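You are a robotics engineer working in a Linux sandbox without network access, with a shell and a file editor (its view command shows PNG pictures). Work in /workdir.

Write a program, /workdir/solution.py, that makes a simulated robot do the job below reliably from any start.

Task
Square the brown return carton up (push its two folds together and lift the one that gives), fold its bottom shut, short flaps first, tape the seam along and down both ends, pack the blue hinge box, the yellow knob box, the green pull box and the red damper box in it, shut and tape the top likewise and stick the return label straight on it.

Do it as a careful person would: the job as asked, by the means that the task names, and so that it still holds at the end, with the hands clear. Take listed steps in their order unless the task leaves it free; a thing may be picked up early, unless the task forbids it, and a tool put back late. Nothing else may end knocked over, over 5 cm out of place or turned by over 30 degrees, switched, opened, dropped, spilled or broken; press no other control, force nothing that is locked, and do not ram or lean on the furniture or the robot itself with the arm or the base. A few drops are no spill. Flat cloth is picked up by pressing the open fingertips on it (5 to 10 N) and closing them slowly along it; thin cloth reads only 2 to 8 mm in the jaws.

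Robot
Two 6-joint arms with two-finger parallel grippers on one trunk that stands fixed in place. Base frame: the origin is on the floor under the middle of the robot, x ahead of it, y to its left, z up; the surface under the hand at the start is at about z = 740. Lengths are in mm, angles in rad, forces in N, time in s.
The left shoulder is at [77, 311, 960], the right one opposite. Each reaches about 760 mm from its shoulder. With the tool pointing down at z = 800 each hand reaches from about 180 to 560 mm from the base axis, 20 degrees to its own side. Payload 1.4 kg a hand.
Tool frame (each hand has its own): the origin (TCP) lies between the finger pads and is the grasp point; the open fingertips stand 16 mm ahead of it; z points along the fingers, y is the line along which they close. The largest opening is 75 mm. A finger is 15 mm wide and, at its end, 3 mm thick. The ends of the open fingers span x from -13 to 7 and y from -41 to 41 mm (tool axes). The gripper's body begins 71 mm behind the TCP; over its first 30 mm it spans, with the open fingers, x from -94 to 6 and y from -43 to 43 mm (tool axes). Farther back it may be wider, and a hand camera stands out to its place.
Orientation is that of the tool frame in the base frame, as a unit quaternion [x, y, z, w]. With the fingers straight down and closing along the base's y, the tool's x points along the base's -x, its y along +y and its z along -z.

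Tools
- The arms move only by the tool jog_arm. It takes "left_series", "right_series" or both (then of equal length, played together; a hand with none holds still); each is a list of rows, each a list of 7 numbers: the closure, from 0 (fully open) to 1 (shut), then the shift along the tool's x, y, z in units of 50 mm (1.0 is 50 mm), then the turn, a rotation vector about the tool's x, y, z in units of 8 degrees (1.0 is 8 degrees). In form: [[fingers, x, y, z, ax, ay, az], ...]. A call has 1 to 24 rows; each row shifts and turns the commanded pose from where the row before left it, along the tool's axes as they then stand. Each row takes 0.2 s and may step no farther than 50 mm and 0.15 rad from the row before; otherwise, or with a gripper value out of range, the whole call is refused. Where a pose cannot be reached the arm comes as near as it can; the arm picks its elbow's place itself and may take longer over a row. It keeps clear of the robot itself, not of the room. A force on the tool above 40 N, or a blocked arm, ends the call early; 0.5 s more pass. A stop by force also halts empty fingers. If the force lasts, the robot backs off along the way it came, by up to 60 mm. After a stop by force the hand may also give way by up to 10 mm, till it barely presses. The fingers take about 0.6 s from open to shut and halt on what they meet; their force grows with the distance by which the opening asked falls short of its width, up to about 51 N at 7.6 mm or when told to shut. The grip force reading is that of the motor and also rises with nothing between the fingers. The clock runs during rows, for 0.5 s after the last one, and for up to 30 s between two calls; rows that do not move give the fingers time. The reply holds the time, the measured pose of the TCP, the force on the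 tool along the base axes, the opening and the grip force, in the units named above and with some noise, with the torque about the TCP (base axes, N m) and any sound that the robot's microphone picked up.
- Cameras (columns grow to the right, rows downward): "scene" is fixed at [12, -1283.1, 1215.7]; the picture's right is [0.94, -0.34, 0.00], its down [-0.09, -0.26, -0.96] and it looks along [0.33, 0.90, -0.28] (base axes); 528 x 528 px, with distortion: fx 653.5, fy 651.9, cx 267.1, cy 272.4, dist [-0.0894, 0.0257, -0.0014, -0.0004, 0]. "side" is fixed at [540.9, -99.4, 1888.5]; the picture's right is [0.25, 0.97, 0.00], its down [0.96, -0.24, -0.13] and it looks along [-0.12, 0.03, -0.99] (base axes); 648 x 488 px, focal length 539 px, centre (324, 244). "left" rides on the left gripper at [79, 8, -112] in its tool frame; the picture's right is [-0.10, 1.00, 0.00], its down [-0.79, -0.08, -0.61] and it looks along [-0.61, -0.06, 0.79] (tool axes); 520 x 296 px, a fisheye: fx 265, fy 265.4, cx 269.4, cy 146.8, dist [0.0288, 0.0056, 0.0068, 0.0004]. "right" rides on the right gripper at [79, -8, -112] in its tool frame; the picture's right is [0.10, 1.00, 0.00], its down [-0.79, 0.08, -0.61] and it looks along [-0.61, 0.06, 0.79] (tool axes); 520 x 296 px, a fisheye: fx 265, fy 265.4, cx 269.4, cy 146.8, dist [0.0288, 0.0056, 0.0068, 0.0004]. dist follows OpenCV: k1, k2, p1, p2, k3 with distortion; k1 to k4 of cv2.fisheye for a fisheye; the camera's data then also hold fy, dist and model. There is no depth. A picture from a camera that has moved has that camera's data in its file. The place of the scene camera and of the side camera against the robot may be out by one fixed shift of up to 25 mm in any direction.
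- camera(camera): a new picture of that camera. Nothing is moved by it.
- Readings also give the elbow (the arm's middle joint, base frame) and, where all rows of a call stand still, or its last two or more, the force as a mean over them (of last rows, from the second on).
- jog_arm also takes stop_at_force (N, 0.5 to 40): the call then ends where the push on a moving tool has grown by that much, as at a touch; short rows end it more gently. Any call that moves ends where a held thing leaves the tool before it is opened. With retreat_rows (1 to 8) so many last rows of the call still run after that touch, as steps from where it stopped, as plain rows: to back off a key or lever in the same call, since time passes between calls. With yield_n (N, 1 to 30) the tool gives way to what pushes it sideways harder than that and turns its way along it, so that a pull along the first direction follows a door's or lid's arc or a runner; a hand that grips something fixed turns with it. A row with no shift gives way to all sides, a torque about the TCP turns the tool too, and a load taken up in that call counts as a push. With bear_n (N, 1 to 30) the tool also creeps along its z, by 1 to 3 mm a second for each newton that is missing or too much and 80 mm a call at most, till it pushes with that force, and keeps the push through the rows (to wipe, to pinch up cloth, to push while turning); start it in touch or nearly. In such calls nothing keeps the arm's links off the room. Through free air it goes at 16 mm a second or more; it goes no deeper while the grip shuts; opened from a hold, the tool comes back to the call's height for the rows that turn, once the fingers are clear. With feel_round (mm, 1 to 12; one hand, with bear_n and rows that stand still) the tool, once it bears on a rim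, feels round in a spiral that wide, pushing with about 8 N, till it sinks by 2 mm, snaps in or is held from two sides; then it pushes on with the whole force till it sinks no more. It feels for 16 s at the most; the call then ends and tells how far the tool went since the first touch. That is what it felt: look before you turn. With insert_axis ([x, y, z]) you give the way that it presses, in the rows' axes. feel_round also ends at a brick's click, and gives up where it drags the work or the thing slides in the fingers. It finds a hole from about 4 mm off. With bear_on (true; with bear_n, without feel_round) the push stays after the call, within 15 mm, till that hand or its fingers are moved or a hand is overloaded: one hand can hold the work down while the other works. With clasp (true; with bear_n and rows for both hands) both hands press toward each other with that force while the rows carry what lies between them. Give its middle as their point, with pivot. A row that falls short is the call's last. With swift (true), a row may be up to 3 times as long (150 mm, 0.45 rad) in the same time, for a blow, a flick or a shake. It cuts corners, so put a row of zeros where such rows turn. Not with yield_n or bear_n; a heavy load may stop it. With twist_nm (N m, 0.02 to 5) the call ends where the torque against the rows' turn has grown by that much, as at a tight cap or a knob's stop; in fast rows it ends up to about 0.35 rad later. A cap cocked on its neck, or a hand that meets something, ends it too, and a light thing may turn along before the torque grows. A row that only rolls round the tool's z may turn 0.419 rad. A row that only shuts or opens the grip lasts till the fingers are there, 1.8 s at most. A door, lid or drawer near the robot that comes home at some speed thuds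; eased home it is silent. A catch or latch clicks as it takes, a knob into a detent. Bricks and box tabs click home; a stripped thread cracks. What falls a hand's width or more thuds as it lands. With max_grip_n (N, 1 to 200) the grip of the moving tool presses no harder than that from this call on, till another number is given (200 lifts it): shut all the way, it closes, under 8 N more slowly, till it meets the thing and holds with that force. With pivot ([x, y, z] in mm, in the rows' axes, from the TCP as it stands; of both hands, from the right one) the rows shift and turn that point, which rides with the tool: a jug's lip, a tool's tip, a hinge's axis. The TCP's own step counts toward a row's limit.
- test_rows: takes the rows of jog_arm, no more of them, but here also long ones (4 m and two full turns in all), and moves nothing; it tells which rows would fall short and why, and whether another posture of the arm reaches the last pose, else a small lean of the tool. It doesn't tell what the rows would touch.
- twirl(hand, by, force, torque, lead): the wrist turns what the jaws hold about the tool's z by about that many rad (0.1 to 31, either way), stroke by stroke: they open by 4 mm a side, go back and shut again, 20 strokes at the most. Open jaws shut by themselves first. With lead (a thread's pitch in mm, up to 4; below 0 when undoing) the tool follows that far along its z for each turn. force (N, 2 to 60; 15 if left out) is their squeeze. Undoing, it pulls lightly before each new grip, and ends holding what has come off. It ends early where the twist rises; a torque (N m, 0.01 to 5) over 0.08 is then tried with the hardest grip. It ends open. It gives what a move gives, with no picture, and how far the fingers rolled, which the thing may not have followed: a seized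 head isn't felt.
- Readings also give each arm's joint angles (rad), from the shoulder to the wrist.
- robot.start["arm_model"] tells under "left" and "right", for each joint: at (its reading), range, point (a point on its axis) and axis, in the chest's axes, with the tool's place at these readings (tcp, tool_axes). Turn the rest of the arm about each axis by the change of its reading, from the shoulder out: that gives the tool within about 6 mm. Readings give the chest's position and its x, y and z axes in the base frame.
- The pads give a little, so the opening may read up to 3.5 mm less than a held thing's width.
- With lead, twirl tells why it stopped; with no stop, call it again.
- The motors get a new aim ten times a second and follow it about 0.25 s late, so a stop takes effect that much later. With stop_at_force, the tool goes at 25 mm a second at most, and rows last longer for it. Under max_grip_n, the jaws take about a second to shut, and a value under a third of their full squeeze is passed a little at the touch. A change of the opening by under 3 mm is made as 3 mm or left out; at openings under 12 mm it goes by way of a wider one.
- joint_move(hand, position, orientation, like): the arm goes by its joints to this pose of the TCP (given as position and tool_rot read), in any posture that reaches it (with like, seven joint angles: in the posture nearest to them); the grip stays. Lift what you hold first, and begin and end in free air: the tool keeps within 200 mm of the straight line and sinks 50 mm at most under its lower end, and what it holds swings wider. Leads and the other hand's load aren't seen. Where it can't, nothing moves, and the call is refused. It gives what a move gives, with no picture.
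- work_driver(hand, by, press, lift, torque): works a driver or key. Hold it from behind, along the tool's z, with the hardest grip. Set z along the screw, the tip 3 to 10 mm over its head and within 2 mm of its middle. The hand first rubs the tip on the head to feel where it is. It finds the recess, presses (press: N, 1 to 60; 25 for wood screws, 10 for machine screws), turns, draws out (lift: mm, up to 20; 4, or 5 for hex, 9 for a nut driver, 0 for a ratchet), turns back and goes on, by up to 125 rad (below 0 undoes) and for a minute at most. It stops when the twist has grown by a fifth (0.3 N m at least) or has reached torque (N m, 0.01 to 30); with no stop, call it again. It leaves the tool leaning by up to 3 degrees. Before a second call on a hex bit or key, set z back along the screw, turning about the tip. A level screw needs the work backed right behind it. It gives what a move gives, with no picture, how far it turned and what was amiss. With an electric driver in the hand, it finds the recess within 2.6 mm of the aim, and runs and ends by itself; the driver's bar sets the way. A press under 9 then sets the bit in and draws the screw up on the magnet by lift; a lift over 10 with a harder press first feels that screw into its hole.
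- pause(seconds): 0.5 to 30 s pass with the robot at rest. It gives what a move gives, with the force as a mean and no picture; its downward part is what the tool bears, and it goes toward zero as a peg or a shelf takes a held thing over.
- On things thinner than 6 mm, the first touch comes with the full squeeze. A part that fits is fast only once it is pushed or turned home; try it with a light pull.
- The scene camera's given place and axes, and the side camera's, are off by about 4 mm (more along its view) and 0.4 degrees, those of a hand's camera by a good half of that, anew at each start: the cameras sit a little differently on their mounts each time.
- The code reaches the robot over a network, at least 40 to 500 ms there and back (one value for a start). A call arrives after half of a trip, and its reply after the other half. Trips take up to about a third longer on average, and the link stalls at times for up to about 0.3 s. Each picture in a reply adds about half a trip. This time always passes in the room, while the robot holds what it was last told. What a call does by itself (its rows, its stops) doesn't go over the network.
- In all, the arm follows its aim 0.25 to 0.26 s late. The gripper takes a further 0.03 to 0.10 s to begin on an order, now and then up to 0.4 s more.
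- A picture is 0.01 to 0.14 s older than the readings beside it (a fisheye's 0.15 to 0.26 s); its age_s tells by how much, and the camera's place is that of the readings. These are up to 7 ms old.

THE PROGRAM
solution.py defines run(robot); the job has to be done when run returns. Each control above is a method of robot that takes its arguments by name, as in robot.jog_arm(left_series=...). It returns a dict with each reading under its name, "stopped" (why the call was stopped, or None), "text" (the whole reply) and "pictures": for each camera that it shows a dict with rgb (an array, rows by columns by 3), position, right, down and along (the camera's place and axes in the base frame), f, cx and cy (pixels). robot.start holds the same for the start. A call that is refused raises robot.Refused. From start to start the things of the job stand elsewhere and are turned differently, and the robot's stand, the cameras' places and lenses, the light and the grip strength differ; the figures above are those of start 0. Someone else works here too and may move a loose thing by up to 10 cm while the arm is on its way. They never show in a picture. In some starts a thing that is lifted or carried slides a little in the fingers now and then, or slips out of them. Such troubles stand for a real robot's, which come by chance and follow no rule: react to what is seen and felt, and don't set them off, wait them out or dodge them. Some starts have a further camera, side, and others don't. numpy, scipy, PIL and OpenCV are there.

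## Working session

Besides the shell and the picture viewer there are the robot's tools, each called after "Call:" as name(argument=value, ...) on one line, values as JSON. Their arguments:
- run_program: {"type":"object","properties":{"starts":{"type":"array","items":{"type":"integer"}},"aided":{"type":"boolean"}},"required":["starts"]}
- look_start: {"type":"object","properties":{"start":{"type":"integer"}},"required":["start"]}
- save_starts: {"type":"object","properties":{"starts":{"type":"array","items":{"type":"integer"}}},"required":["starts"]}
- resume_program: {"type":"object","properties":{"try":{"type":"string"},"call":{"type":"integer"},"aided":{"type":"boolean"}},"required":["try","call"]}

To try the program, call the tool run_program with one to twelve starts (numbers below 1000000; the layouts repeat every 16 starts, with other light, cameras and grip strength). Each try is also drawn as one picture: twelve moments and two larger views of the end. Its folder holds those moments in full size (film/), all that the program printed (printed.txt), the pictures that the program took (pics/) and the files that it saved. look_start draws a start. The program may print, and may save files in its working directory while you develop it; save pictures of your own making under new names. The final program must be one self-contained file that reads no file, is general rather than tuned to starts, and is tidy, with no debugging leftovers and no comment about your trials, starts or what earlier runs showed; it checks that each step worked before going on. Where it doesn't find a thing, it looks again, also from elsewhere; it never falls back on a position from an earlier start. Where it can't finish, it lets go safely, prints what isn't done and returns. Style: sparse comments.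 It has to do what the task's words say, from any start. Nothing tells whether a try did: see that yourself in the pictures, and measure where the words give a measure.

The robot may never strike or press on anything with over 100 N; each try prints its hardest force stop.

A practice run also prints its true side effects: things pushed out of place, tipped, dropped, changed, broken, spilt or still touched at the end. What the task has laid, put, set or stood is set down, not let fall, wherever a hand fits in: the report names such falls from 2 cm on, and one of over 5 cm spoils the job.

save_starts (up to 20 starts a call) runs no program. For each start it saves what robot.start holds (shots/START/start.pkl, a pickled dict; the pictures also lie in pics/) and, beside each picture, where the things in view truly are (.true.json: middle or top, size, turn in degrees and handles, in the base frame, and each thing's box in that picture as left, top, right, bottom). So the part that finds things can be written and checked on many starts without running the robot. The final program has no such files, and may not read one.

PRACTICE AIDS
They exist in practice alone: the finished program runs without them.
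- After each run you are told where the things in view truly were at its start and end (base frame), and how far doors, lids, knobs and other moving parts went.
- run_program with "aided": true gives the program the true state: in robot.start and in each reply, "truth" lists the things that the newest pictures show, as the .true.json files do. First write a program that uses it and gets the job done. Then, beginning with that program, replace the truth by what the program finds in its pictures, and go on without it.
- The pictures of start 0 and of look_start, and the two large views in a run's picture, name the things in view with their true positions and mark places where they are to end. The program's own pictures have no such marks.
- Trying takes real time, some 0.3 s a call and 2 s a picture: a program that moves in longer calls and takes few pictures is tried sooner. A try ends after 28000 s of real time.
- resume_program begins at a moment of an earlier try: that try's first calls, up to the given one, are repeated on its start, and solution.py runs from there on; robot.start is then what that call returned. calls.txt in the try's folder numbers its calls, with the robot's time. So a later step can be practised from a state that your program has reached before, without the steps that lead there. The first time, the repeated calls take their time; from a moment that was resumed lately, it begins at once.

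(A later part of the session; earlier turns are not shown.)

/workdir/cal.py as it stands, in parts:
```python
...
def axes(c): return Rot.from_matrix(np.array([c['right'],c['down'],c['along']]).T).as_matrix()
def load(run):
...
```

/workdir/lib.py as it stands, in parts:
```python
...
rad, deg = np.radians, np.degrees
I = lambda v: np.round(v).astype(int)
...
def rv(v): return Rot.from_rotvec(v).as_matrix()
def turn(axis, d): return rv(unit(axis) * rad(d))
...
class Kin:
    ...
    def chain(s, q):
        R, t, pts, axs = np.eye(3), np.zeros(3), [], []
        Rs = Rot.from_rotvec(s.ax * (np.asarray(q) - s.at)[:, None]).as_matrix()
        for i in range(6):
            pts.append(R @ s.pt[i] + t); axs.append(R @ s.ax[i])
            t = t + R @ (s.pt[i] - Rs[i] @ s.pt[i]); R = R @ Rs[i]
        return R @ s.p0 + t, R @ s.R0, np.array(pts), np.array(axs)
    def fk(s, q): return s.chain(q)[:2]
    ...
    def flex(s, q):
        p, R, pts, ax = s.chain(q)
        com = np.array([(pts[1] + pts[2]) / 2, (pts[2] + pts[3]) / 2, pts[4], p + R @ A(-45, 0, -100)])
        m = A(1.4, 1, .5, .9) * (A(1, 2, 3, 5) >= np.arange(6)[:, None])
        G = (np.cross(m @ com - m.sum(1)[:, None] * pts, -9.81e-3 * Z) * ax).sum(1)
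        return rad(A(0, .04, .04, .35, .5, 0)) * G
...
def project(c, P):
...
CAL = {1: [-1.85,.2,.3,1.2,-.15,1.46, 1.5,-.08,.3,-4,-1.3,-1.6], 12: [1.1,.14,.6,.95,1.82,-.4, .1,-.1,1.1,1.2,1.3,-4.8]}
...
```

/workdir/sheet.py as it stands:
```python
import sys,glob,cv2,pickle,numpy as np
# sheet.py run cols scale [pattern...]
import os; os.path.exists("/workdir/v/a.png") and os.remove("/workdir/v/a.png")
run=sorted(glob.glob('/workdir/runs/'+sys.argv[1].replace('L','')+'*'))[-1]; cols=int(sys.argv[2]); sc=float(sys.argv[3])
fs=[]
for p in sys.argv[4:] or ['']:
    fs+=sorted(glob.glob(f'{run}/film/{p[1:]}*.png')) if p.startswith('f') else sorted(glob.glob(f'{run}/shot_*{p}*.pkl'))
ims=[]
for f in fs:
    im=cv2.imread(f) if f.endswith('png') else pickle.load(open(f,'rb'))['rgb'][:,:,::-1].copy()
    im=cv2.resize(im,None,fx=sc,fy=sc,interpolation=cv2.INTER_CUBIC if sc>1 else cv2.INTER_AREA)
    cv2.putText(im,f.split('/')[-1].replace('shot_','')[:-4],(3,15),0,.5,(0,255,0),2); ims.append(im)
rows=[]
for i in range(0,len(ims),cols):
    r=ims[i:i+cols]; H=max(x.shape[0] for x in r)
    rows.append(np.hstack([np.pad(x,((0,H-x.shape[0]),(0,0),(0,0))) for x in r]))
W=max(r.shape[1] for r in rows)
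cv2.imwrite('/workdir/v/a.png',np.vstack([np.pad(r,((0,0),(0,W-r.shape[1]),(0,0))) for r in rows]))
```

Call:
resume_program(try="010_start12", call=3, aided=true)

```text
start 12: the program ran to its end; ended at 29 s after 20 calls; force stops 0; side effects: return carton right is still touched; return carton left bottom is still touched; picture: runs/012_start12/film.png
truly, at the start (base frame, mm): brown return carton middle [430.0, 133.0, 742.0], turned -94.0 degrees; blue hinge box middle [457.0, 318.0, 759.0], turned 5.0 degrees; brown return carton inside top [386.0, 137.0, 818.0], turned -94.0 degrees; yellow knob box middle [555.0, 435.0, 759.0], turned 135.0 degrees; green pull box middle [685.0, 58.0, 755.0], turned -119.0 degrees; red damper box middle [673.0, 280.0, 754.0], turned -76.0 degrees; return label middle [547.0, -405.0, 815.0], turned -90.0 degrees; brown return carton back bottom flap middle [330.0, -9.0, 751.0], turned to 0.0 degrees (shut 90.0, open 0.0); brown return carton back wall middle [418.0, -16.0, 751.0], turned to 178.0 degrees (shut 90.0, open 0.0); brown return carton left bottom flap middle [348.0, 175.0, 748.0], turned to 0.0 degrees (shut 90.0, open 0.0); brown return carton left wall middle [433.0, 168.0, 748.0], turned to 2.0 degrees (shut 90.0, open 0.0); brown return carton front bottom flap middle [341.0, 140.0, 742.0], turned to 0.0 degrees (shut 90.0, open 0.0); brown return carton back top flap middle [507.0, -23.0, 751.0], turned to 0.0 degrees (shut 90.0, open 0.0); brown return carton left top flap middle [517.0, 162.0, 748.0], turned to 0.0 degrees (shut 90.0, open 0.0); brown return carton front top flap middle [519.0, 126.0, 742.0], turned to 0.0 degrees (shut 90.0, open 0.0); red tape gun middle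 [545.0, -205.0, 769.0], turned 24.0 degrees
truly, at the end (base frame, mm): brown return carton middle [436.0, 126.0, 792.0], turned -95.0 degrees; blue hinge box middle [457.0, 318.0, 759.0], turned 5.0 degrees; brown return carton inside top [366.0, 132.0, 845.0], turned -95.0 degrees; yellow knob box middle [555.0, 435.0, 759.0], turned 135.0 degrees; green pull box middle [685.0, 58.0, 755.0], turned -119.0 degrees; red damper box middle [673.0, 280.0, 754.0], turned -76.0 degrees; return label middle [547.0, -405.0, 815.0], turned -90.0 degrees; brown return carton front bottom flap middle [355.0, 133.0, 757.0], turned to -0.7 degrees (shut 90.0, open 0.0); brown return carton left bottom flap middle [359.0, 168.0, 764.0], turned to 1.2 degrees (shut 90.0, open 0.0); brown return carton right bottom flap middle [341.0, -52.0, 761.0], turned to 0.0 degrees (shut 90.0, open 0.0); brown return carton back wall middle [420.0, -23.0, 800.0], turned to 178.0 degrees (shut 90.0, open 0.0); brown return carton back bottom flap middle [338.0, -16.0, 765.0], turned to 0.0 degrees (shut 90.0, open 0.0); brown return carton left wall middle [437.0, 161.0, 798.0], turned to 2.0 degrees (shut 90.0, open 0.0); brown return carton back top flap middle [501.0, -30.0, 835.0], turned to -0.0 degrees (shut 90.0, open 0.0); red tape gun middle [548.0, -209.0, 769.0], turned 22.0 degrees; brown return carton front top flap middle [518.0, 119.0, 826.0], turned to 0.0 degrees (shut 90.0, open 0.0)
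truly, parts that move: brown return carton back bottom flap turns from 90 (shut) to 0 (open) degrees: 0 at the start, 0 to 0 on the way, 0 at the end; brown return carton back wall turns from 90 (shut) to 0 (open) degrees: 178 at the start, 178 to 178 on the way, 178 at the end; brown return carton left bottom flap turns from 90 (shut) to 0 (open) degrees: 0 at the start, 0 to 1.2 on the way, 1.2 at the end; brown return carton left wall turns from 90 (shut) to 0 (open) degrees: 2 at the start, 2 to 2 on the way, 2 at the end; brown return carton front bottom flap turns from 90 (shut) to 0 (open) degrees: 0 at the start, -0.7 to 0 on the way, -0.7 at the end; brown return carton back top flap turns from 90 (shut) to 0 (open) degrees: 0 at the start, 0 to 0 on the way, -0 at the end; brown return carton left top flap turns from 90 (shut) to 0 (open) degrees: 0 at the start, 0 to 0 on the way, 0 at the end; brown return carton front top flap turns from 90 (shut) to 0 (open) degrees: 0 at the start, 0 to 0 on the way, 0 at the end
```

```bash
cd /workdir; ./ll; python3 sheet.py L 2 1 left scene
```

```text
 carton [429 121 742] yaw -95 tilt 0 | lw 2
5 l [280 110 765] lag [0 -2 2] [-1 0 1] F [0 2 2] o 0 
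5 r [363 -158 758] lag [2 -3 -5] [-1 1 0] F [1 0 -1] o 0 
6 l [280 111 762] lag [-1 -1 9] [0 0 0] F [-5 1 11] o 0 
6 r [364 -158 753] lag [2 -3 0] [0 0 0] F [0 0 0] o 0 
7 l [282 111 763] lag [1 -1 6] [0 -1 0] F [-1 1 4] o 0 
8 l [301 114 763] lag [-3 5 4] [1 0 0] F [-3 1 5] o 0 
 carton [444 120 742] yaw -96 tilt 0 | lw 2
11 l [300 114 761] lag [-7 4 4] [1 1 0] F [-4 1 19] o 0 
 carton [444 120 742] yaw -96 tilt 0 | lw 2
14 r [363 -144 753] lag [-11 -2 0] [1 2 0] F [-1 -6 2] o 0 
 carton [444 120 742] yaw -96 tilt 0 | lw 2
16 r [364 -143 758] lag [-10 -4 -5] [0 2 0] F [0 -7 -2] o 0 
 carton [444 120 746] yaw -96 tilt 2 | lw 2
18 r [365 -142 767] lag [-9 -5 -11] [0 2 0] F [1 -5 -4] o 0 
 carton [443 122 760] yaw -96 tilt 8 | lb 1 lw 2
20 r [364 -139 789] lag [-10 -6 -9] [-1 2 0] F [1 -6 -3] o 0 
 carton [437 126 791] yaw -95 tilt 23 | lb 1 lw 2
```

View /workdir/v/a.png

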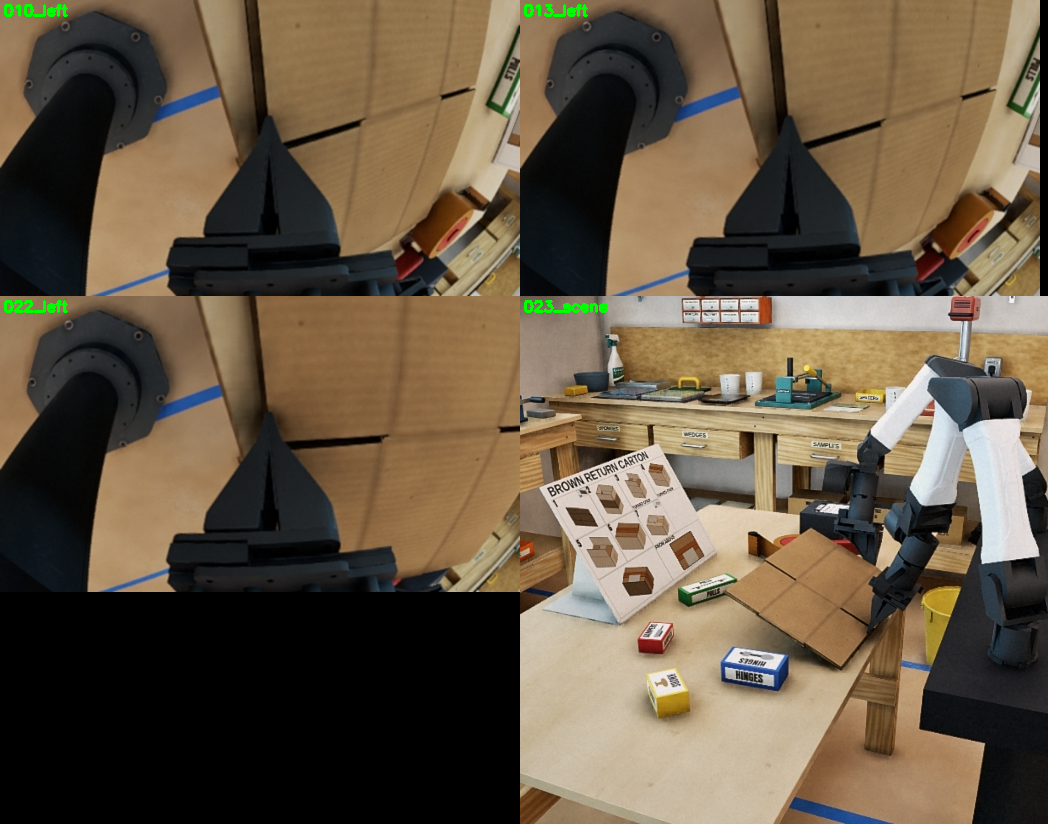

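```bash
cd /workdir; cat > cal4.py <<'E'
from cal import *
import itertools
np.set_printoptions(precision=2)
CN=np.array(list(itertools.product((-.5,.5),repeat=3)))
for run,n in (('runs/005_start1',1),('runs/005_start12',12)):
    S,m,s0=pickle.load(open(run+'/cal.pkl','rb'))
    for hi,h in enumerate(('left','right')):
        K=Kin(s0['arm_model'][h],np.array(s0['chest position'])); obs=[]
        for c in S:
            if c['cam']!=h: continue
            q=np.array(c['read'][h+'_joint angles'])[J]; p,R,pts,ax=K.chain(q)
            for t in c['truth']:
                if 'box' in t and (t['name'].endswith('box') or t['name']=='return label'):
                    b=t['box']
                    if min(b[:2])>2 and b[2]<517 and b[3]<293: obs.append((c,q,K.flex(q),t['centre']+(CN*t['size'])@turn(Z,t['yaw']).T,b,p,R))
        def res(x):
            o=[]
            for c,q,fl,P,b,p,R in obs:
                p2,R2=K.fk(q+rad(x[:6])+fl); D=R2@R.T; cc=dict(c); cc['position']=p2+D@(c['position']-p)+R2@x[6:9]+x[12:15]
                cc['right'],cc['down'],cc['along']=(R2@rv(rad(x[9:12]))@R.T@axes(c)).T
                u=project(cc,P); o+=list(np.r_[u.min(0),u.max(0)]-b)
            return np.array(o)
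        x0=np.r_[CAL[n][hi*6:hi*6+6],np.zeros(9)]; print(n,h,len(obs),'before',np.median(abs(res(x0))).round(2),np.median(res(x0).reshape(-1,4),0))
        for sb in (.01,5):
            sig=np.r_[[3]*6,[2]*3,[.25]*3,[sb]*3]
            r=least_squares(lambda x:np.r_[res(x),x/sig],x0*(sig>.1),loss='soft_l1'); print('  ',r.x,np.median(abs(res(r.x))).round(2),np.median(res(r.x).reshape(-1,4),0))
E
python3 cal4.py
```

```text
1 left 0 before nan [nan nan nan nan]
   [ 0.  0.  0.  0. -0.  0.  0.  0.  0.  0.  0.  0.  0.  0.  0.] nan [nan nan nan nan]
   [ 0.  0.  0.  0. -0.  0.  0.  0.  0.  0.  0.  0.  0.  0.  0.] nan [nan nan nan nan]
1 right 0 before nan [nan nan nan nan]
   [ 0. -0.  0.  0. -0. -0.  0.  0.  0.  0.  0.  0.  0.  0.  0.] nan [nan nan nan nan]
   [ 0. -0.  0.  0. -0. -0.  0.  0.  0.  0.  0.  0.  0.  0.  0.] nan [nan nan nan nan]
12 left 0 before nan [nan nan nan nan]
   [ 0.  0.  0.  0. -0. -0.  0.  0.  0.  0.  0.  0.  0.  0.  0.] nan [nan nan nan nan]
   [ 0.  0.  0.  0. -0. -0.  0.  0.  0.  0.  0.  0.  0.  0.  0.] nan [nan nan nan nan]
12 right 0 before nan [nan nan nan nan]
   [ 0. -0.  0.  0.  0.  0.  0.  0.  0.  0.  0.  0.  0.  0.  0.] nan [nan nan nan nan]
   [ 0. -0.  0.  0.  0.  0.  0.  0.  0.  0.  0.  0.  0.  0.  0.] nan [nan nan nan nan]
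numpy/_core/fromnumeric.py:3860: RuntimeWarning: Mean of empty slice.
  return _methods._mean(a, axis=axis, dtype=dtype,
numpy/_core/_methods.py:144: RuntimeWarning: invalid value encountered in scalar divide
  ret = ret.dtype.type(ret / rcount)
numpy/_core/_methods.py:136: RuntimeWarning: invalid value encountered in divide
  ret = um.true_divide(
```

```bash
cd /workdir; rm -f v/a.png; cat > ov.py <<'E'
from cal import *
import itertools
CN=np.array(list(itertools.product((-.5,.5),repeat=3)))
ED=[(i,j) for i in range(8) for j in range(i) if bin(i^j).count('1')==1]
def fixed(c,s0,n):
    h=c['cam']; cc=dict(c)
    if h in('side','scene'): return cc,None
    K=Kin(s0['arm_model'][h],np.array(s0['chest position'])); K.dq=rad(CAL[n]).reshape(2,6)[int(h=='right')]
    q=np.array(c['read'][h+'_joint angles'])[J]; p,R=K.fk(q); p2,R2=K.fk(q+K.dq+K.flex(q)); D=R2@R.T
    cc['position']=p2+D@(c['position']-p); cc['right'],cc['down'],cc['along']=(D@axes(c)).T
    return cc,(p2,R2)
def draw(im,cc,P,sc,col=(0,0,255)):
    for i,j in ED:
        u=project(cc,np.linspace(P[i],P[j],12)); cv2.polylines(im,[I(((u+.5)*sc-.5)*8).astype(np.int32)],False,col,1,cv2.LINE_AA,3)
if __name__=='__main__':
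    ims=[]
    for f in ('012_start12/shot_010_left','005_start12/shot_005_left','005_start12/shot_006_right','005_start12/shot_013_left'):
        c=pickle.load(open('runs/'+f+'.pkl','rb')); s0=pickle.load(open('runs/'+f.split('/')[0]+'/s0.pkl','rb')); cc,T=fixed(c,s0,12)
        im=cv2.resize(c['rgb'][:,:,::-1],None,fx=1.5,fy=1.5,interpolation=cv2.INTER_CUBIC)
        for t in c['truth']:
            if t['name'].endswith(('box','label','feeder')): draw(im,cc,t['centre']+(CN*t['size'])@turn(Z,t['yaw']).T,1.5)
            if t['name'].endswith('carton'): draw(im,cc,t['centre']+(CN*(370,254,4)+(75,0,0))@turn(Z,t['yaw']).T,1.5)
        draw(im,cc,T[0]+(CN*(20,6,16)+(-3,0,8))@T[1].T,1.5,(0,255,0))
        ims.append(im)
    cv2.imwrite('v/a.png',np.vstack([np.hstack(ims[:2]),np.hstack(ims[2:])]))
E
python3 ov.py
```

```text
(no output)
```

View /workdir/v/a.png

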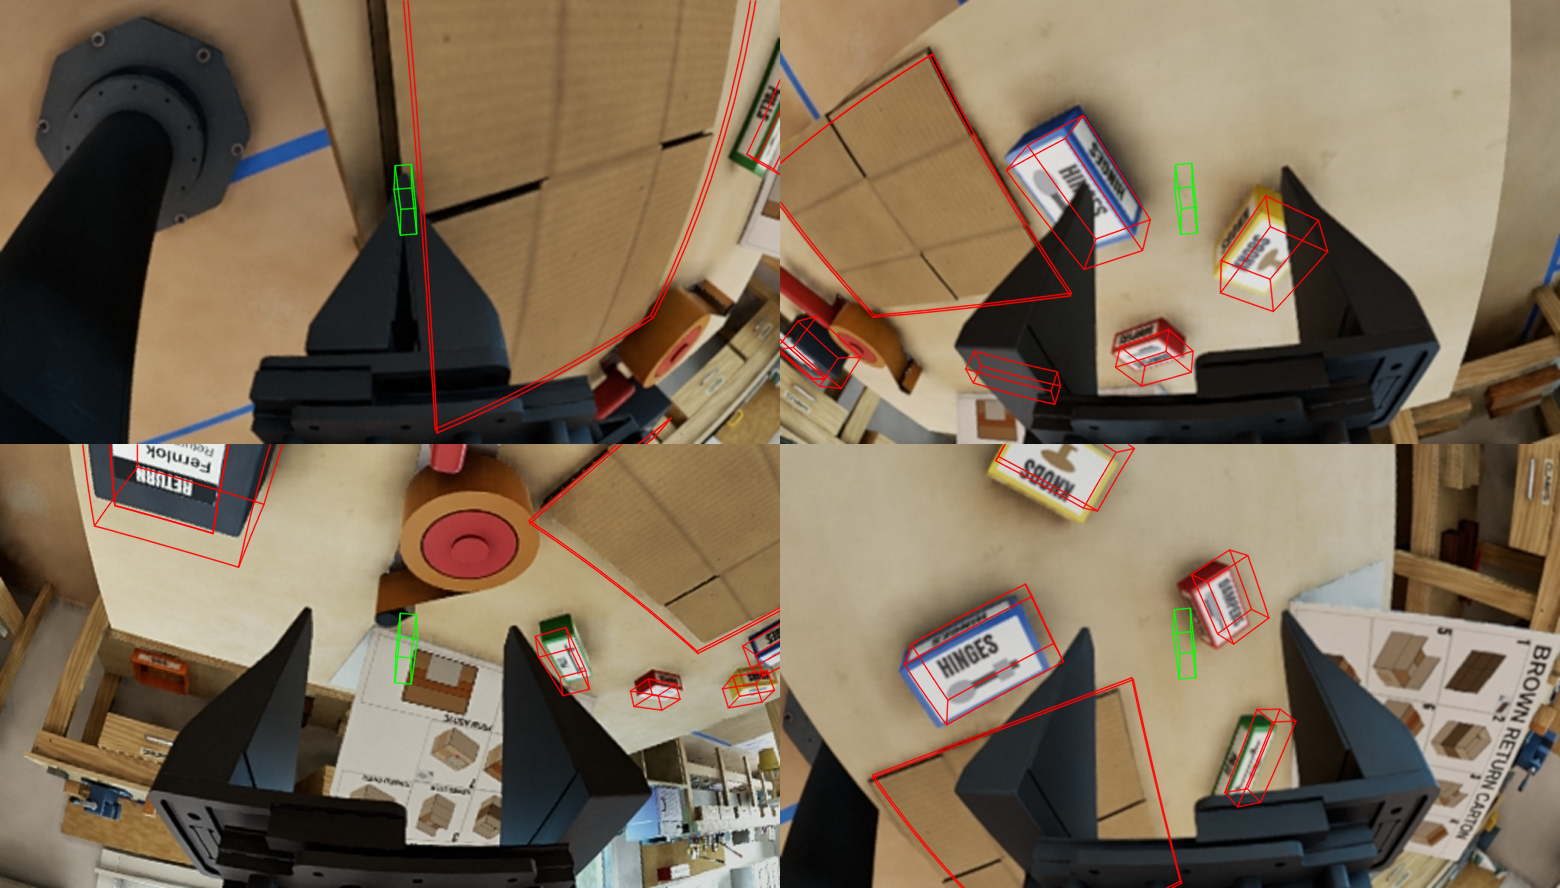

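```bash
cd /workdir; cat > cal4.py <<'E'
from ov import *
np.set_printoptions(precision=2)
DIR=np.array([[np.cos(a),np.sin(a)] for a in np.arange(12)*np.pi/6])
HUE=dict(blue=(100,125),green=(45,85),red=(170,186))
for run,n in (('runs/005_start1',1),('runs/005_start12',12)):
    S,m,s0=pickle.load(open(run+'/cal.pkl','rb'))
    for hi,h in enumerate(('left','right')):
        K=Kin(s0['arm_model'][h],np.array(s0['chest position'])); obs=[]
        for c in S:
            if c['cam']!=h: continue
            q=np.array(c['read'][h+'_joint angles'])[J]; p,R,pts,ax=K.chain(q); cc,_=fixed(c,s0,n)
            hsv=cv2.cvtColor(cv2.resize(c['rgb'],None,fx=3,fy=3,interpolation=cv2.INTER_CUBIC),cv2.COLOR_RGB2HSV).astype(int)
            for t in c['truth']:
                k=t['name'].split()[0]
                if t['name'].endswith('box') and k in HUE:
                    P=t['centre']+(CN*t['size'])@turn(Z,t['yaw']).T; u=project(cc,P)
                    if u.min()<10 or u[:,0].max()>510 or u[:,1].max()>280: continue
                    roi=np.zeros(hsv.shape[:2],np.uint8); cv2.fillConvexPoly(roi,cv2.convexHull(I(u*3).astype(np.int32)),1); roi=cv2.dilate(roi,np.ones((71,71)))
                    mk=((((hsv[...,0]-HUE[k][0])%180<HUE[k][1]-HUE[k][0])&(hsv[...,1]>110)&(hsv[...,2]>45)&(roi>0))).astype(np.uint8)
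                    mk=cv2.morphologyEx(mk,cv2.MORPH_OPEN,np.ones((3,3))); y,x=np.nonzero(mk)
                    if len(x)<200: continue
                    b=((np.c_[x,y]-1)/3@DIR.T).max(0); e=(u@DIR.T).max(0)-b
                    if abs(e[:6]+e[6:]).max()<5: obs.append((c,q,K.flex(q),P,b,p,R))
        def res(x):
            o=[]
            for c,q,fl,P,b,p,R in obs:
                p2,R2=K.fk(q+rad(x[:6])+fl); D=R2@R.T; cc=dict(c); cc['position']=p2+D@(c['position']-p)+R2@x[6:9]+x[12:15]
                cc['right'],cc['down'],cc['along']=(R2@rv(rad(x[9:12]))@R.T@axes(c)).T
                e=(project(cc,P)@DIR.T).max(0)-b; o+=list((e[:6]-e[6:])/2)
            return np.array(o)
        x0=np.r_[CAL[n][hi*6:hi*6+6],np.zeros(9)]; print(n,h,len(obs),'before',np.median(abs(res(x0))).round(2))
        for sb in (.01,8):
            sig=np.r_[[3]*6,[1.5]*3,[.15]*3,[sb]*3]
            r=least_squares(lambda x:np.r_[res(x),x/sig],x0*(sig>.1),loss='soft_l1'); print('  ',r.x,np.median(abs(res(r.x))).round(2))
E
python3 cal4.py
```

```text
1 left 0 before nan
   [ 0.  0.  0.  0. -0.  0.  0.  0.  0.  0.  0.  0.  0.  0.  0.] nan
   [ 0.  0.  0.  0. -0.  0.  0.  0.  0.  0.  0.  0.  0.  0.  0.] nan
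1 right 0 before nan
   [ 0. -0.  0.  0. -0. -0.  0.  0.  0.  0.  0.  0.  0.  0.  0.] nan
   [ 0. -0.  0.  0. -0. -0.  0.  0.  0.  0.  0.  0.  0.  0.  0.] nan
12 left 0 before nan
   [ 0.  0.  0.  0. -0. -0.  0.  0.  0.  0.  0.  0.  0.  0.  0.] nan
   [ 0.  0.  0.  0. -0. -0.  0.  0.  0.  0.  0.  0.  0.  0.  0.] nan
12 right 0 before nan
   [ 0. -0.  0.  0.  0.  0.  0.  0.  0.  0.  0.  0.  0.  0.  0.] nan
   [ 0. -0.  0.  0.  0.  0.  0.  0.  0.  0.  0.  0.  0.  0.  0.] nan
numpy/_core/fromnumeric.py:3860: RuntimeWarning: Mean of empty slice.
  return _methods._mean(a, axis=axis, dtype=dtype,
numpy/_core/_methods.py:144: RuntimeWarning: invalid value encountered in scalar divide
  ret = ret.dtype.type(ret / rcount)
```

```bash
cd /workdir; python3 - <<'E'
import pickle
S,m,s0=pickle.load(open('runs/005_start12/cal.pkl','rb'))
print([c['cam'] for c in S[:5]],[t['name'] for t in S[2]['truth']][:6],[t.get('box') for t in S[2]['truth']][:6])
E
sed -i 's/                    if abs(e\[:6\]+e\[6:\]).max()<5:/                    DBG.append(abs(e[:6]+e[6:]).max())\n                    if abs(e[:6]+e[6:]).max()<5:/; s/^HUE=/DBG=[]\nHUE=/' cal4.py; echo "print(np.round(DBG[:30]))" >> cal4.py; python3 cal4.py 2>&1 | tail -1; grep -n "^J\b\|^X, Y" lib.py
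```

```text
['side', 'scene', 'left', 'right', 'left'] ['brown return carton', 'blue hinge box', 'brown return carton inside', 'yellow knob box', 'green pull box', 'red damper box'] [None, None, None, None, None, None]
[26. 27. 12. 41.  9. 29. 12. 17. 11. 12.  9. 15. 31. 17.  7. 17. 14. 34. 13.  9. 13. 17. 12. 12. 11. 18. 70. 12. 78. 36.]
5:X, Y, Z = np.eye(3)
19:J = [0, 1, 3, 4, 5, 6]
```

```bash
cd /workdir; ls; cat lib.py
```

```text
__pycache__
cal.py
cal2.py
cal3.py
cal4.py
dry.py
lib.py
ll
ov.py
pics
runs
sheet.py
shots
solution.py
start0
v
import numpy as np, cv2, pickle, os, json
from scipy.spatial.transform import Rotation as Rot
np.set_printoptions(precision=1, suppress=True, linewidth=160)
A = lambda *a: np.array(a, float)
X, Y, Z = np.eye(3)
rad, deg = np.radians, np.degrees
I = lambda v: np.round(v).astype(int)
def unit(v): return np.asarray(v, float) / np.linalg.norm(v)
def rv(v): return Rot.from_rotvec(v).as_matrix()
def turn(axis, d): return rv(unit(axis) * rad(d))
def logr(R): return Rot.from_matrix(R).as_rotvec()
DOWN = np.diag([-1., 1, -1])
def down(yaw=0, lean=0, side=0):
    """fingers down; yaw about base z; lean>0 tips the fingers away from the camera side"""
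    return turn(Z, yaw) @ turn(X, side) @ turn(Y, -lean) @ DOWN
def frame(z, x):
    z = unit(z); x = unit(x - z * (z @ x)); return np.c_[x, np.cross(z, x), z]
W0 = np.zeros(6)
J = [0, 1, 3, 4, 5, 6]
class Kin:
    def __init__(s, m, chest):
        s.at = np.array(m['at'])[J]; s.rng = np.array(m['range'])[J]
        s.pt = np.array(m['point'])[J] + chest; s.ax = np.array([unit(a) for a in np.array(m['axis'])[J]])
        s.p0 = np.array(m['tcp']) + chest; s.R0 = Rot.from_matrix(np.array(m['tool_axes']).T).as_matrix()
    def chain(s, q):
        R, t, pts, axs = np.eye(3), np.zeros(3), [], []
        Rs = Rot.from_rotvec(s.ax * (np.asarray(q) - s.at)[:, None]).as_matrix()
        for i in range(6):
            pts.append(R @ s.pt[i] + t); axs.append(R @ s.ax[i])
            t = t + R @ (s.pt[i] - Rs[i] @ s.pt[i]); R = R @ Rs[i]
        return R @ s.p0 + t, R @ s.R0, np.array(pts), np.array(axs)
    def fk(s, q): return s.chain(q)[:2]
    dq = np.zeros(6)
    def flex(s, q):
        p, R, pts, ax = s.chain(q)
        com = np.array([(pts[1] + pts[2]) / 2, (pts[2] + pts[3]) / 2, pts[4], p + R @ A(-45, 0, -100)])
        m = A(1.4, 1, .5, .9) * (A(1, 2, 3, 5) >= np.arange(6)[:, None])
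        G = (np.cross(m @ com - m.sum(1)[:, None] * pts, -9.81e-3 * Z) * ax).sum(1)
        return rad(A(0, .04, .04, .35, .5, 0)) * G
    def shift(s, p, R, q, sign, w=W0):
        a, B, pts, ax = s.chain(q); tau = np.cross(ax, a - pts) @ w[:3] / 1000 + ax @ w[3:]
        qc = q + sign * (s.dq + s.flex(q)) + tau / STIFF; c, D = s.fk(qc)
        return p + c - a, D @ B.T @ R
    def ik(s, p, R, q=None, n=60):
        q = (s.at if q is None else np.array(q)).copy()
        for _ in range(n):
            a, B, pts, axs = s.chain(q)
            e = np.r_[p - a, 200 * logr(R @ B.T)]
            if np.abs(e).max() < .05: break
            Jm = np.r_[np.cross(axs, a - pts).T, 200 * axs.T]
            d = np.linalg.solve(Jm.T @ Jm + 100 * np.eye(6), Jm.T @ e)
            q = np.clip(q + d * min(1, .4 / np.abs(d).max()), s.rng[:, 0], s.rng[:, 1])
        return q, np.linalg.norm(e)
STIFF = A(80, 80, 80, 10, 10, 10)
def wp(b):
    return (np.array(b[0], float), b[1], W0 if len(b) < 3 else np.r_[b[2], 0, 0, 0][:6])
def project(c, P):
    P = np.atleast_2d(P); d = (P - c['position']) @ np.array([c['right'], c['down'], c['along']]).T
    if c.get('model') == 'fisheye':
        r = np.hypot(d[:, 0], d[:, 1]) + 1e-9; t = np.arctan2(r, d[:, 2]); k = c['dist']
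        u = d[:, :2] * (t * (1 + k[0]*t**2 + k[1]*t**4 + k[2]*t**6 + k[3]*t**8) / r)[:, None]
    else:
        u = d[:, :2] / d[:, 2:]
        if 'dist' in c:
            k = c['dist']; r2 = (u**2).sum(1); x, y = u.T; g = 1 + k[0]*r2 + k[1]*r2**2 + k[4]*r2**3
            u = np.c_[x*g + 2*k[2]*x*y + k[3]*(r2 + 2*x*x), y*g + k[2]*(r2 + 2*y*y) + 2*k[3]*x*y]
    return u * [c['f'], c.get('fy', c['f'])] + [c['cx'], c['cy']]
CAL = {1: [-1.85,.2,.3,1.2,-.15,1.46, 1.5,-.08,.3,-4,-1.3,-1.6], 12: [1.1,.14,.6,.95,1.82,-.4, .1,-.1,1.1,1.2,1.3,-4.8]}
class Bot:
    def __init__(s, robot, state=None, cal=None):
        s.robot = robot; s.r = robot.start; s.n = 0; s.log = open('log.txt', 'a'); s.shots = []
        if state:
            st = [x for x in pickle.load(open(f'/workdir/runs/{state[0]}/state.pkl', 'rb')) if x['n'] <= state[1]]
            s.hist = st; st = st[-1]; s.raw = st['raw']; s.cmd, s.g, s.n, s.s0 = st['cmd'], st['g'], state[1], pickle.load(open(f'/workdir/runs/{state[0]}/s0.pkl', 'rb'))
        else:
            s.s0 = robot.start; s.hist = []
            s.g = dict(left=0., right=0.)
        pickle.dump(s.s0, open('s0.pkl', 'wb'))
        s.kin = {h: Kin(s.s0['arm_model'][h], np.array(s.s0['chest position'])) for h in s.g}
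        if cal: s.kin['left'].dq, s.kin['right'].dq = rad(CAL[cal]).reshape(2, 6)
        if not state: s.cmd = {h: s.pose(h) for h in s.g}; s.raw = {h: s.read(h) for h in s.g}
        s.T = dict(s.hist[-1].get('T', {})) if state else {}; s.truth(s.r)
        if 'clock' not in s.r: raise ValueError('resume from a move')
    def truth(s, r):
        for t in r.get('truth', []): s.T[t['name'].replace('brown return ', '').replace('carton ', '')] = t
    def say(s, *a): print(*a, file=s.log, flush=True)
    def pose(s, h): return s.kin[h].shift(*s.read(h), s.q(h), 1)
    def read(s, h): return np.array(s.r[h + '_position']), Rot.from_quat(s.r[h + '_tool_rot']).as_matrix()
    def q(s, h): return np.array(s.r[h + '_joint angles'])[J]
    def done(s, r, hands=(), tag=''):
        s.n += 1; s.truth(r)
        if 'clock' in r: s.r = r
        for h in hands:
            p, R = s.pose(h)
            s.say(s.n, tag, h[0], I(p), 'lag', I(p - s.cmd[h][0]), I(deg(logr(R @ s.cmd[h][1].T))), 'F', I(r[h + '_wrist_force']), 'o', round(r[h + '_opening']), r['stopped'] or '', r.get('sound', ''))
        extra = [l for l in r['text'].split('\n') if not l.startswith(('left', 'right', 'chest', 'clock', 'taken'))]
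        if extra: s.say('   ', extra)
        s.hist.append(dict(n=s.n, cmd=dict(s.cmd), raw=dict(s.raw), g=dict(s.g), T=dict(s.T), q={h: s.q(h) for h in s.g})); pickle.dump(s.hist, open('state.pkl', 'wb'))
    def play(s, paths, tag='', **kw):
        n = max(len(p) for p in paths.values())
        for a in range(0, n, 24):
            args = {}
            for h, path in paths.items():
                rows = []; q = s.q(h)
                for i in range(a, min(n, a + 24)):
                    p, R, w, g = path[min(i, len(path) - 1)]; p0, R0 = s.raw[h]; s.cmd[h] = (p, R, w)
                    q = s.kin[h].ik(p, R, q)[0]; p, R = s.kin[h].shift(p, R, q, -1, w)
                    rows.append([float(g), *(R0.T @ (p - p0) / 50).tolist(), *(deg(logr(R0.T @ R)) / 8).tolist()])
                    s.raw[h] = (p, R); s.g[h] = g
                args[h + '_series'] = rows
            r = s.robot.jog_arm(**args, **kw)
            if r['stopped']:
                s.r = r
                for h in paths: s.cmd[h] = s.pose(h); s.raw[h] = s.read(h)
            s.done(r, paths, tag)
            if r['stopped']: break
        return r
    def line(s, a, b, g, v=40, w=7.5, n=None):
        a, b = wp(a), wp(b); dr = logr(b[1] @ a[1].T)
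        n = n or int(max(1, np.ceil(np.linalg.norm(b[0] - a[0]) / v), np.ceil(deg(np.linalg.norm(dr)) / w), np.ceil(np.linalg.norm(b[2][:3] - a[2][:3]) / 2)))
        return [(a[0] + (b[0] - a[0]) * t, rv(dr * t) @ a[1], a[2] + (b[2] - a[2]) * t, g) for t in np.arange(1, n + 1) / n]
    def way(s, h, pts, g=None, v=40, w=7.5):
        a = s.cmd[h]; out = []; g = s.g[h] if g is None else g
        for b in pts:
            if not isinstance(b, tuple): b = (b, a[1])
            b = wp(b); out += s.line(a, b, g, v, w); a = b
        q = s.q(h)
        for p, R, *_ in out:
            q, e = s.kin[h].ik(p, R, q)
            if e > 1: s.say('   UNREACHABLE', h, p, round(e, 1), np.round(q * 100)); break
        return out
    def go(s, h, *pts, g=None, v=40, w=7.5, tag='', **kw): return s.play({h: s.way(h, pts, g, v, w)}, tag, **kw)
    def both(s, l, r, gl=None, gr=None, v=40, w=7.5, tag='', **kw): return s.play(dict(left=s.way('left', l, gl, v, w), right=s.way('right', r, gr, v, w)), tag, **kw)
    def grip(s, h, g, **kw): return s.play({h: [(*wp(s.cmd[h]), g)]}, 'grip', **kw)
    def jump(s, h, p, R, **kw):
        s.cmd[h] = (np.array(p, float), R); p, R = s.raw[h] = s.kin[h].shift(p, R, s.kin[h].ik(p, R, s.q(h))[0], -1)
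        r = s.robot.joint_move(hand=h, position=list(map(float, p)), orientation=Rot.from_matrix(R).as_quat().tolist(), **kw)
        s.done(r, [h], 'jump'); return r
    def wait(s, t): s.done(s.robot.pause(seconds=t), (), 'pause')
    def look(s, cam):
        r = s.robot.camera(camera=cam); s.done(r); c = dict(r['pictures'][cam]); c['cam'] = cam; c['n'] = s.n
        c['truth'] = r.get('truth'); c['read'] = {k: v for k, v in s.r.items() if k not in ('pictures', 'text', 'truth', 'arm_model')}
        pickle.dump(c, open(f'shot_{s.n:03d}_{cam}.pkl', 'wb')); return c
    def carton(s):
        t = s.T['carton']; return np.array(t['centre']), turn(Z, t['yaw'])
    def tell(s, *names, cam='side'):
        if cam: s.look(cam)
        c = s.T['carton']; o = f"   carton {I(c['centre'])} yaw {c['yaw']:.0f} tilt {c['tilt']} |"
        for n, t in sorted(s.T.items()):
            if 'now' in t and n != 'back wall': o += (' ' + ''.join(w[0] for w in n.split()[:2]) + ' %.0f' % t['now']) if abs(t['now']) > .9 else ''
        for n in names: o += f" | {n} {s.T[n]['centre']} {s.T[n].get('yaw')} {s.T[n].get('tilt')}"
        s.say(o)
```

```bash
cd /workdir; cat solution.py; cat dry.py; cat sheet.py; cat ll; ls runs; cat start0/pics/000_side.true.json 2>/dev/null | head -50
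```

```text
import sys; sys.path.insert(0,'/workdir')
from lib import *
def run(robot):
    b=Bot(robot,('010_start12',3),cal=12); b.tell(); c,C=b.carton(); c[2]=740; yaw=b.T['carton']['yaw']+90
    W=lambda x,y,z:c+C@A(x,y,z)
    tip=lambda p,R,F=(0,0,0):(p-R@A(-3,0,14),R,C@A(*F))
    RL,RR=down(yaw-90,0,22),down(yaw,0,22)
    b.both([tip(W(-118,0,60),b.cmd['left'][1]),tip(W(25,-140,50),RL),tip(W(25,-142,10),RL)],[tip(W(275,0,10),RR),tip(W(275,-40,10),RR)])
    b.both([tip(W(25,-142,0),RL,(0,0,-3))],[tip(W(275,-40,0),RR,(0,0,-2))],v=10)
    z0=b.pose('left')[0][2]
    b.go('left',tip(W(25,-142,20),RL),tip(W(25,-142,4),RL),v=10)
    b.go('left',tip(W(25,-118,6),RL),v=5); b.tell(); b.look('left')
    b.go('left',tip(W(25,-116,4),RL,(0,0,-12)),v=5); b.tell(); b.look('left')
    c,C=b.carton(); c[2]=740
    b.go('right',tip(W(263,-40,0),RR,(-5,-1.5,-1)),v=5); b.tell()
    for z in (10,25,45):
        b.go('right',tip(W(260-z*z/300,-40,z),RR,(-6,-2,2)),v=5); b.tell()
    b.look('left'); b.look('scene')
import sys,re,runpy,os,glob,shutil
from lib import *
src=open('/workdir/solution.py').read()
class Mock:
    class Refused(Exception): pass
    def __init__(s):
        m=re.search(r"Bot\(robot, ?\('(\w+)', ?(\d+)\)",src); s.n=0
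        if m:
            s0=pickle.load(open(f'/workdir/runs/{m[1]}/s0.pkl','rb')); H=[x for x in pickle.load(open(f'/workdir/runs/{m[1]}/state.pkl','rb')) if x['n']<=int(m[2])][-1]
            s.raw=dict(H['raw']); s.start=dict(s0); s.start['truth']=list(H.get('T',{}).values()) or s0['truth']; s.qq=H.get('q')
        else:
            s0=pickle.load(open(sorted(glob.glob(f'/workdir/runs/*_start{sys.argv[1]}/s0.pkl'))[0],'rb')); s.start=dict(s0); s.qq=None
            s.raw={h:(np.array(s0[h+'_position']),Rot.from_quat(s0[h+'_tool_rot']).as_matrix()) for h in ('left','right')}
        s.k={h:Kin(s0['arm_model'][h],np.array(s0['chest position'])) for h in s.raw}; s.q=s.qq or {h:s.k[h].at for h in s.raw}
        s.start=s.reply()
    def reply(s):
        r=dict(s.start); r['text']=''; r['stopped']=None
        for h in s.raw:
            s.q[h],e=s.k[h].ik(*s.raw[h],s.q[h]); r[h+'_position']=s.raw[h][0]; r[h+'_tool_rot']=Rot.from_matrix(s.raw[h][1]).as_quat(); r[h+'_joint angles']=np.insert(s.q[h],2,0)
            if e>2: print('raw unreachable',s.n,h,round(e))
        return r
    def jog_arm(s,left_series=None,right_series=None,**kw):
        s.n+=1
        for h,rows in (('left',left_series),('right',right_series)):
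            for w in rows or []:
                w=np.array(w); p,R=s.raw[h]; s.raw[h]=(p+R@w[1:4]*50,R@rv(rad(w[4:]*8)))
                if np.linalg.norm(w[1:4])>1 or rad(8*np.linalg.norm(w[4:]))>.15: print('ROW TOO LONG',s.n,h,w)
                s.q[h],e=s.k[h].ik(*s.raw[h],s.q[h])
        return s.reply()
    def joint_move(s,hand,position,orientation,**kw): s.raw[hand]=(np.array(position),Rot.from_quat(orientation).as_matrix()); return s.reply()
    def pause(s,seconds): s.n+=1; return s.reply()
    def camera(s,camera): s.n+=1; return dict(text='',stopped=None,pictures=s.start['pictures'])
shutil.rmtree('/tmp/dry',ignore_errors=True); os.makedirs('/tmp/dry'); os.chdir('/tmp/dry')
runpy.run_path('/workdir/solution.py')['run'](Mock())
L=open('log.txt').read().split('\n')
for i,l in enumerate(L):
    if 'UNRE' in l or 'HIT' in l: print(l,'<',L[min(i+1,len(L)-1)][:14])
print('dry ok')
import sys,glob,cv2,pickle,numpy as np
# sheet.py run cols scale [pattern...]
import os; os.path.exists("/workdir/v/a.png") and os.remove("/workdir/v/a.png")
run=sorted(glob.glob('/workdir/runs/'+sys.argv[1].replace('L','')+'*'))[-1]; cols=int(sys.argv[2]); sc=float(sys.argv[3])
fs=[]
for p in sys.argv[4:] or ['']:
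    fs+=sorted(glob.glob(f'{run}/film/{p[1:]}*.png')) if p.startswith('f') else sorted(glob.glob(f'{run}/shot_*{p}*.pkl'))
ims=[]
for f in fs:
    im=cv2.imread(f) if f.endswith('png') else pickle.load(open(f,'rb'))['rgb'][:,:,::-1].copy()
    im=cv2.resize(im,None,fx=sc,fy=sc,interpolation=cv2.INTER_CUBIC if sc>1 else cv2.INTER_AREA)
    cv2.putText(im,f.split('/')[-1].replace('shot_','')[:-4],(3,15),0,.5,(0,255,0),2); ims.append(im)
rows=[]
for i in range(0,len(ims),cols):
    r=ims[i:i+cols]; H=max(x.shape[0] for x in r)
    rows.append(np.hstack([np.pad(x,((0,H-x.shape[0]),(0,0),(0,0))) for x in r]))
W=max(r.shape[1] for r in rows)
cv2.imwrite('/workdir/v/a.png',np.vstack([np.pad(r,((0,0),(0,W-r.shape[1]),(0,0))) for r in rows]))
#!/bin/bash
cat $(ls -d /workdir/runs/$1* | tail -1)/log.txt | sed 's/  */ /g; s/\[ /[/g'
002_start1
004_start1
005_start1
005_start12
006_start12
007_start12
008_start12
009_start12
010_start12
011_start12
012_start12
```

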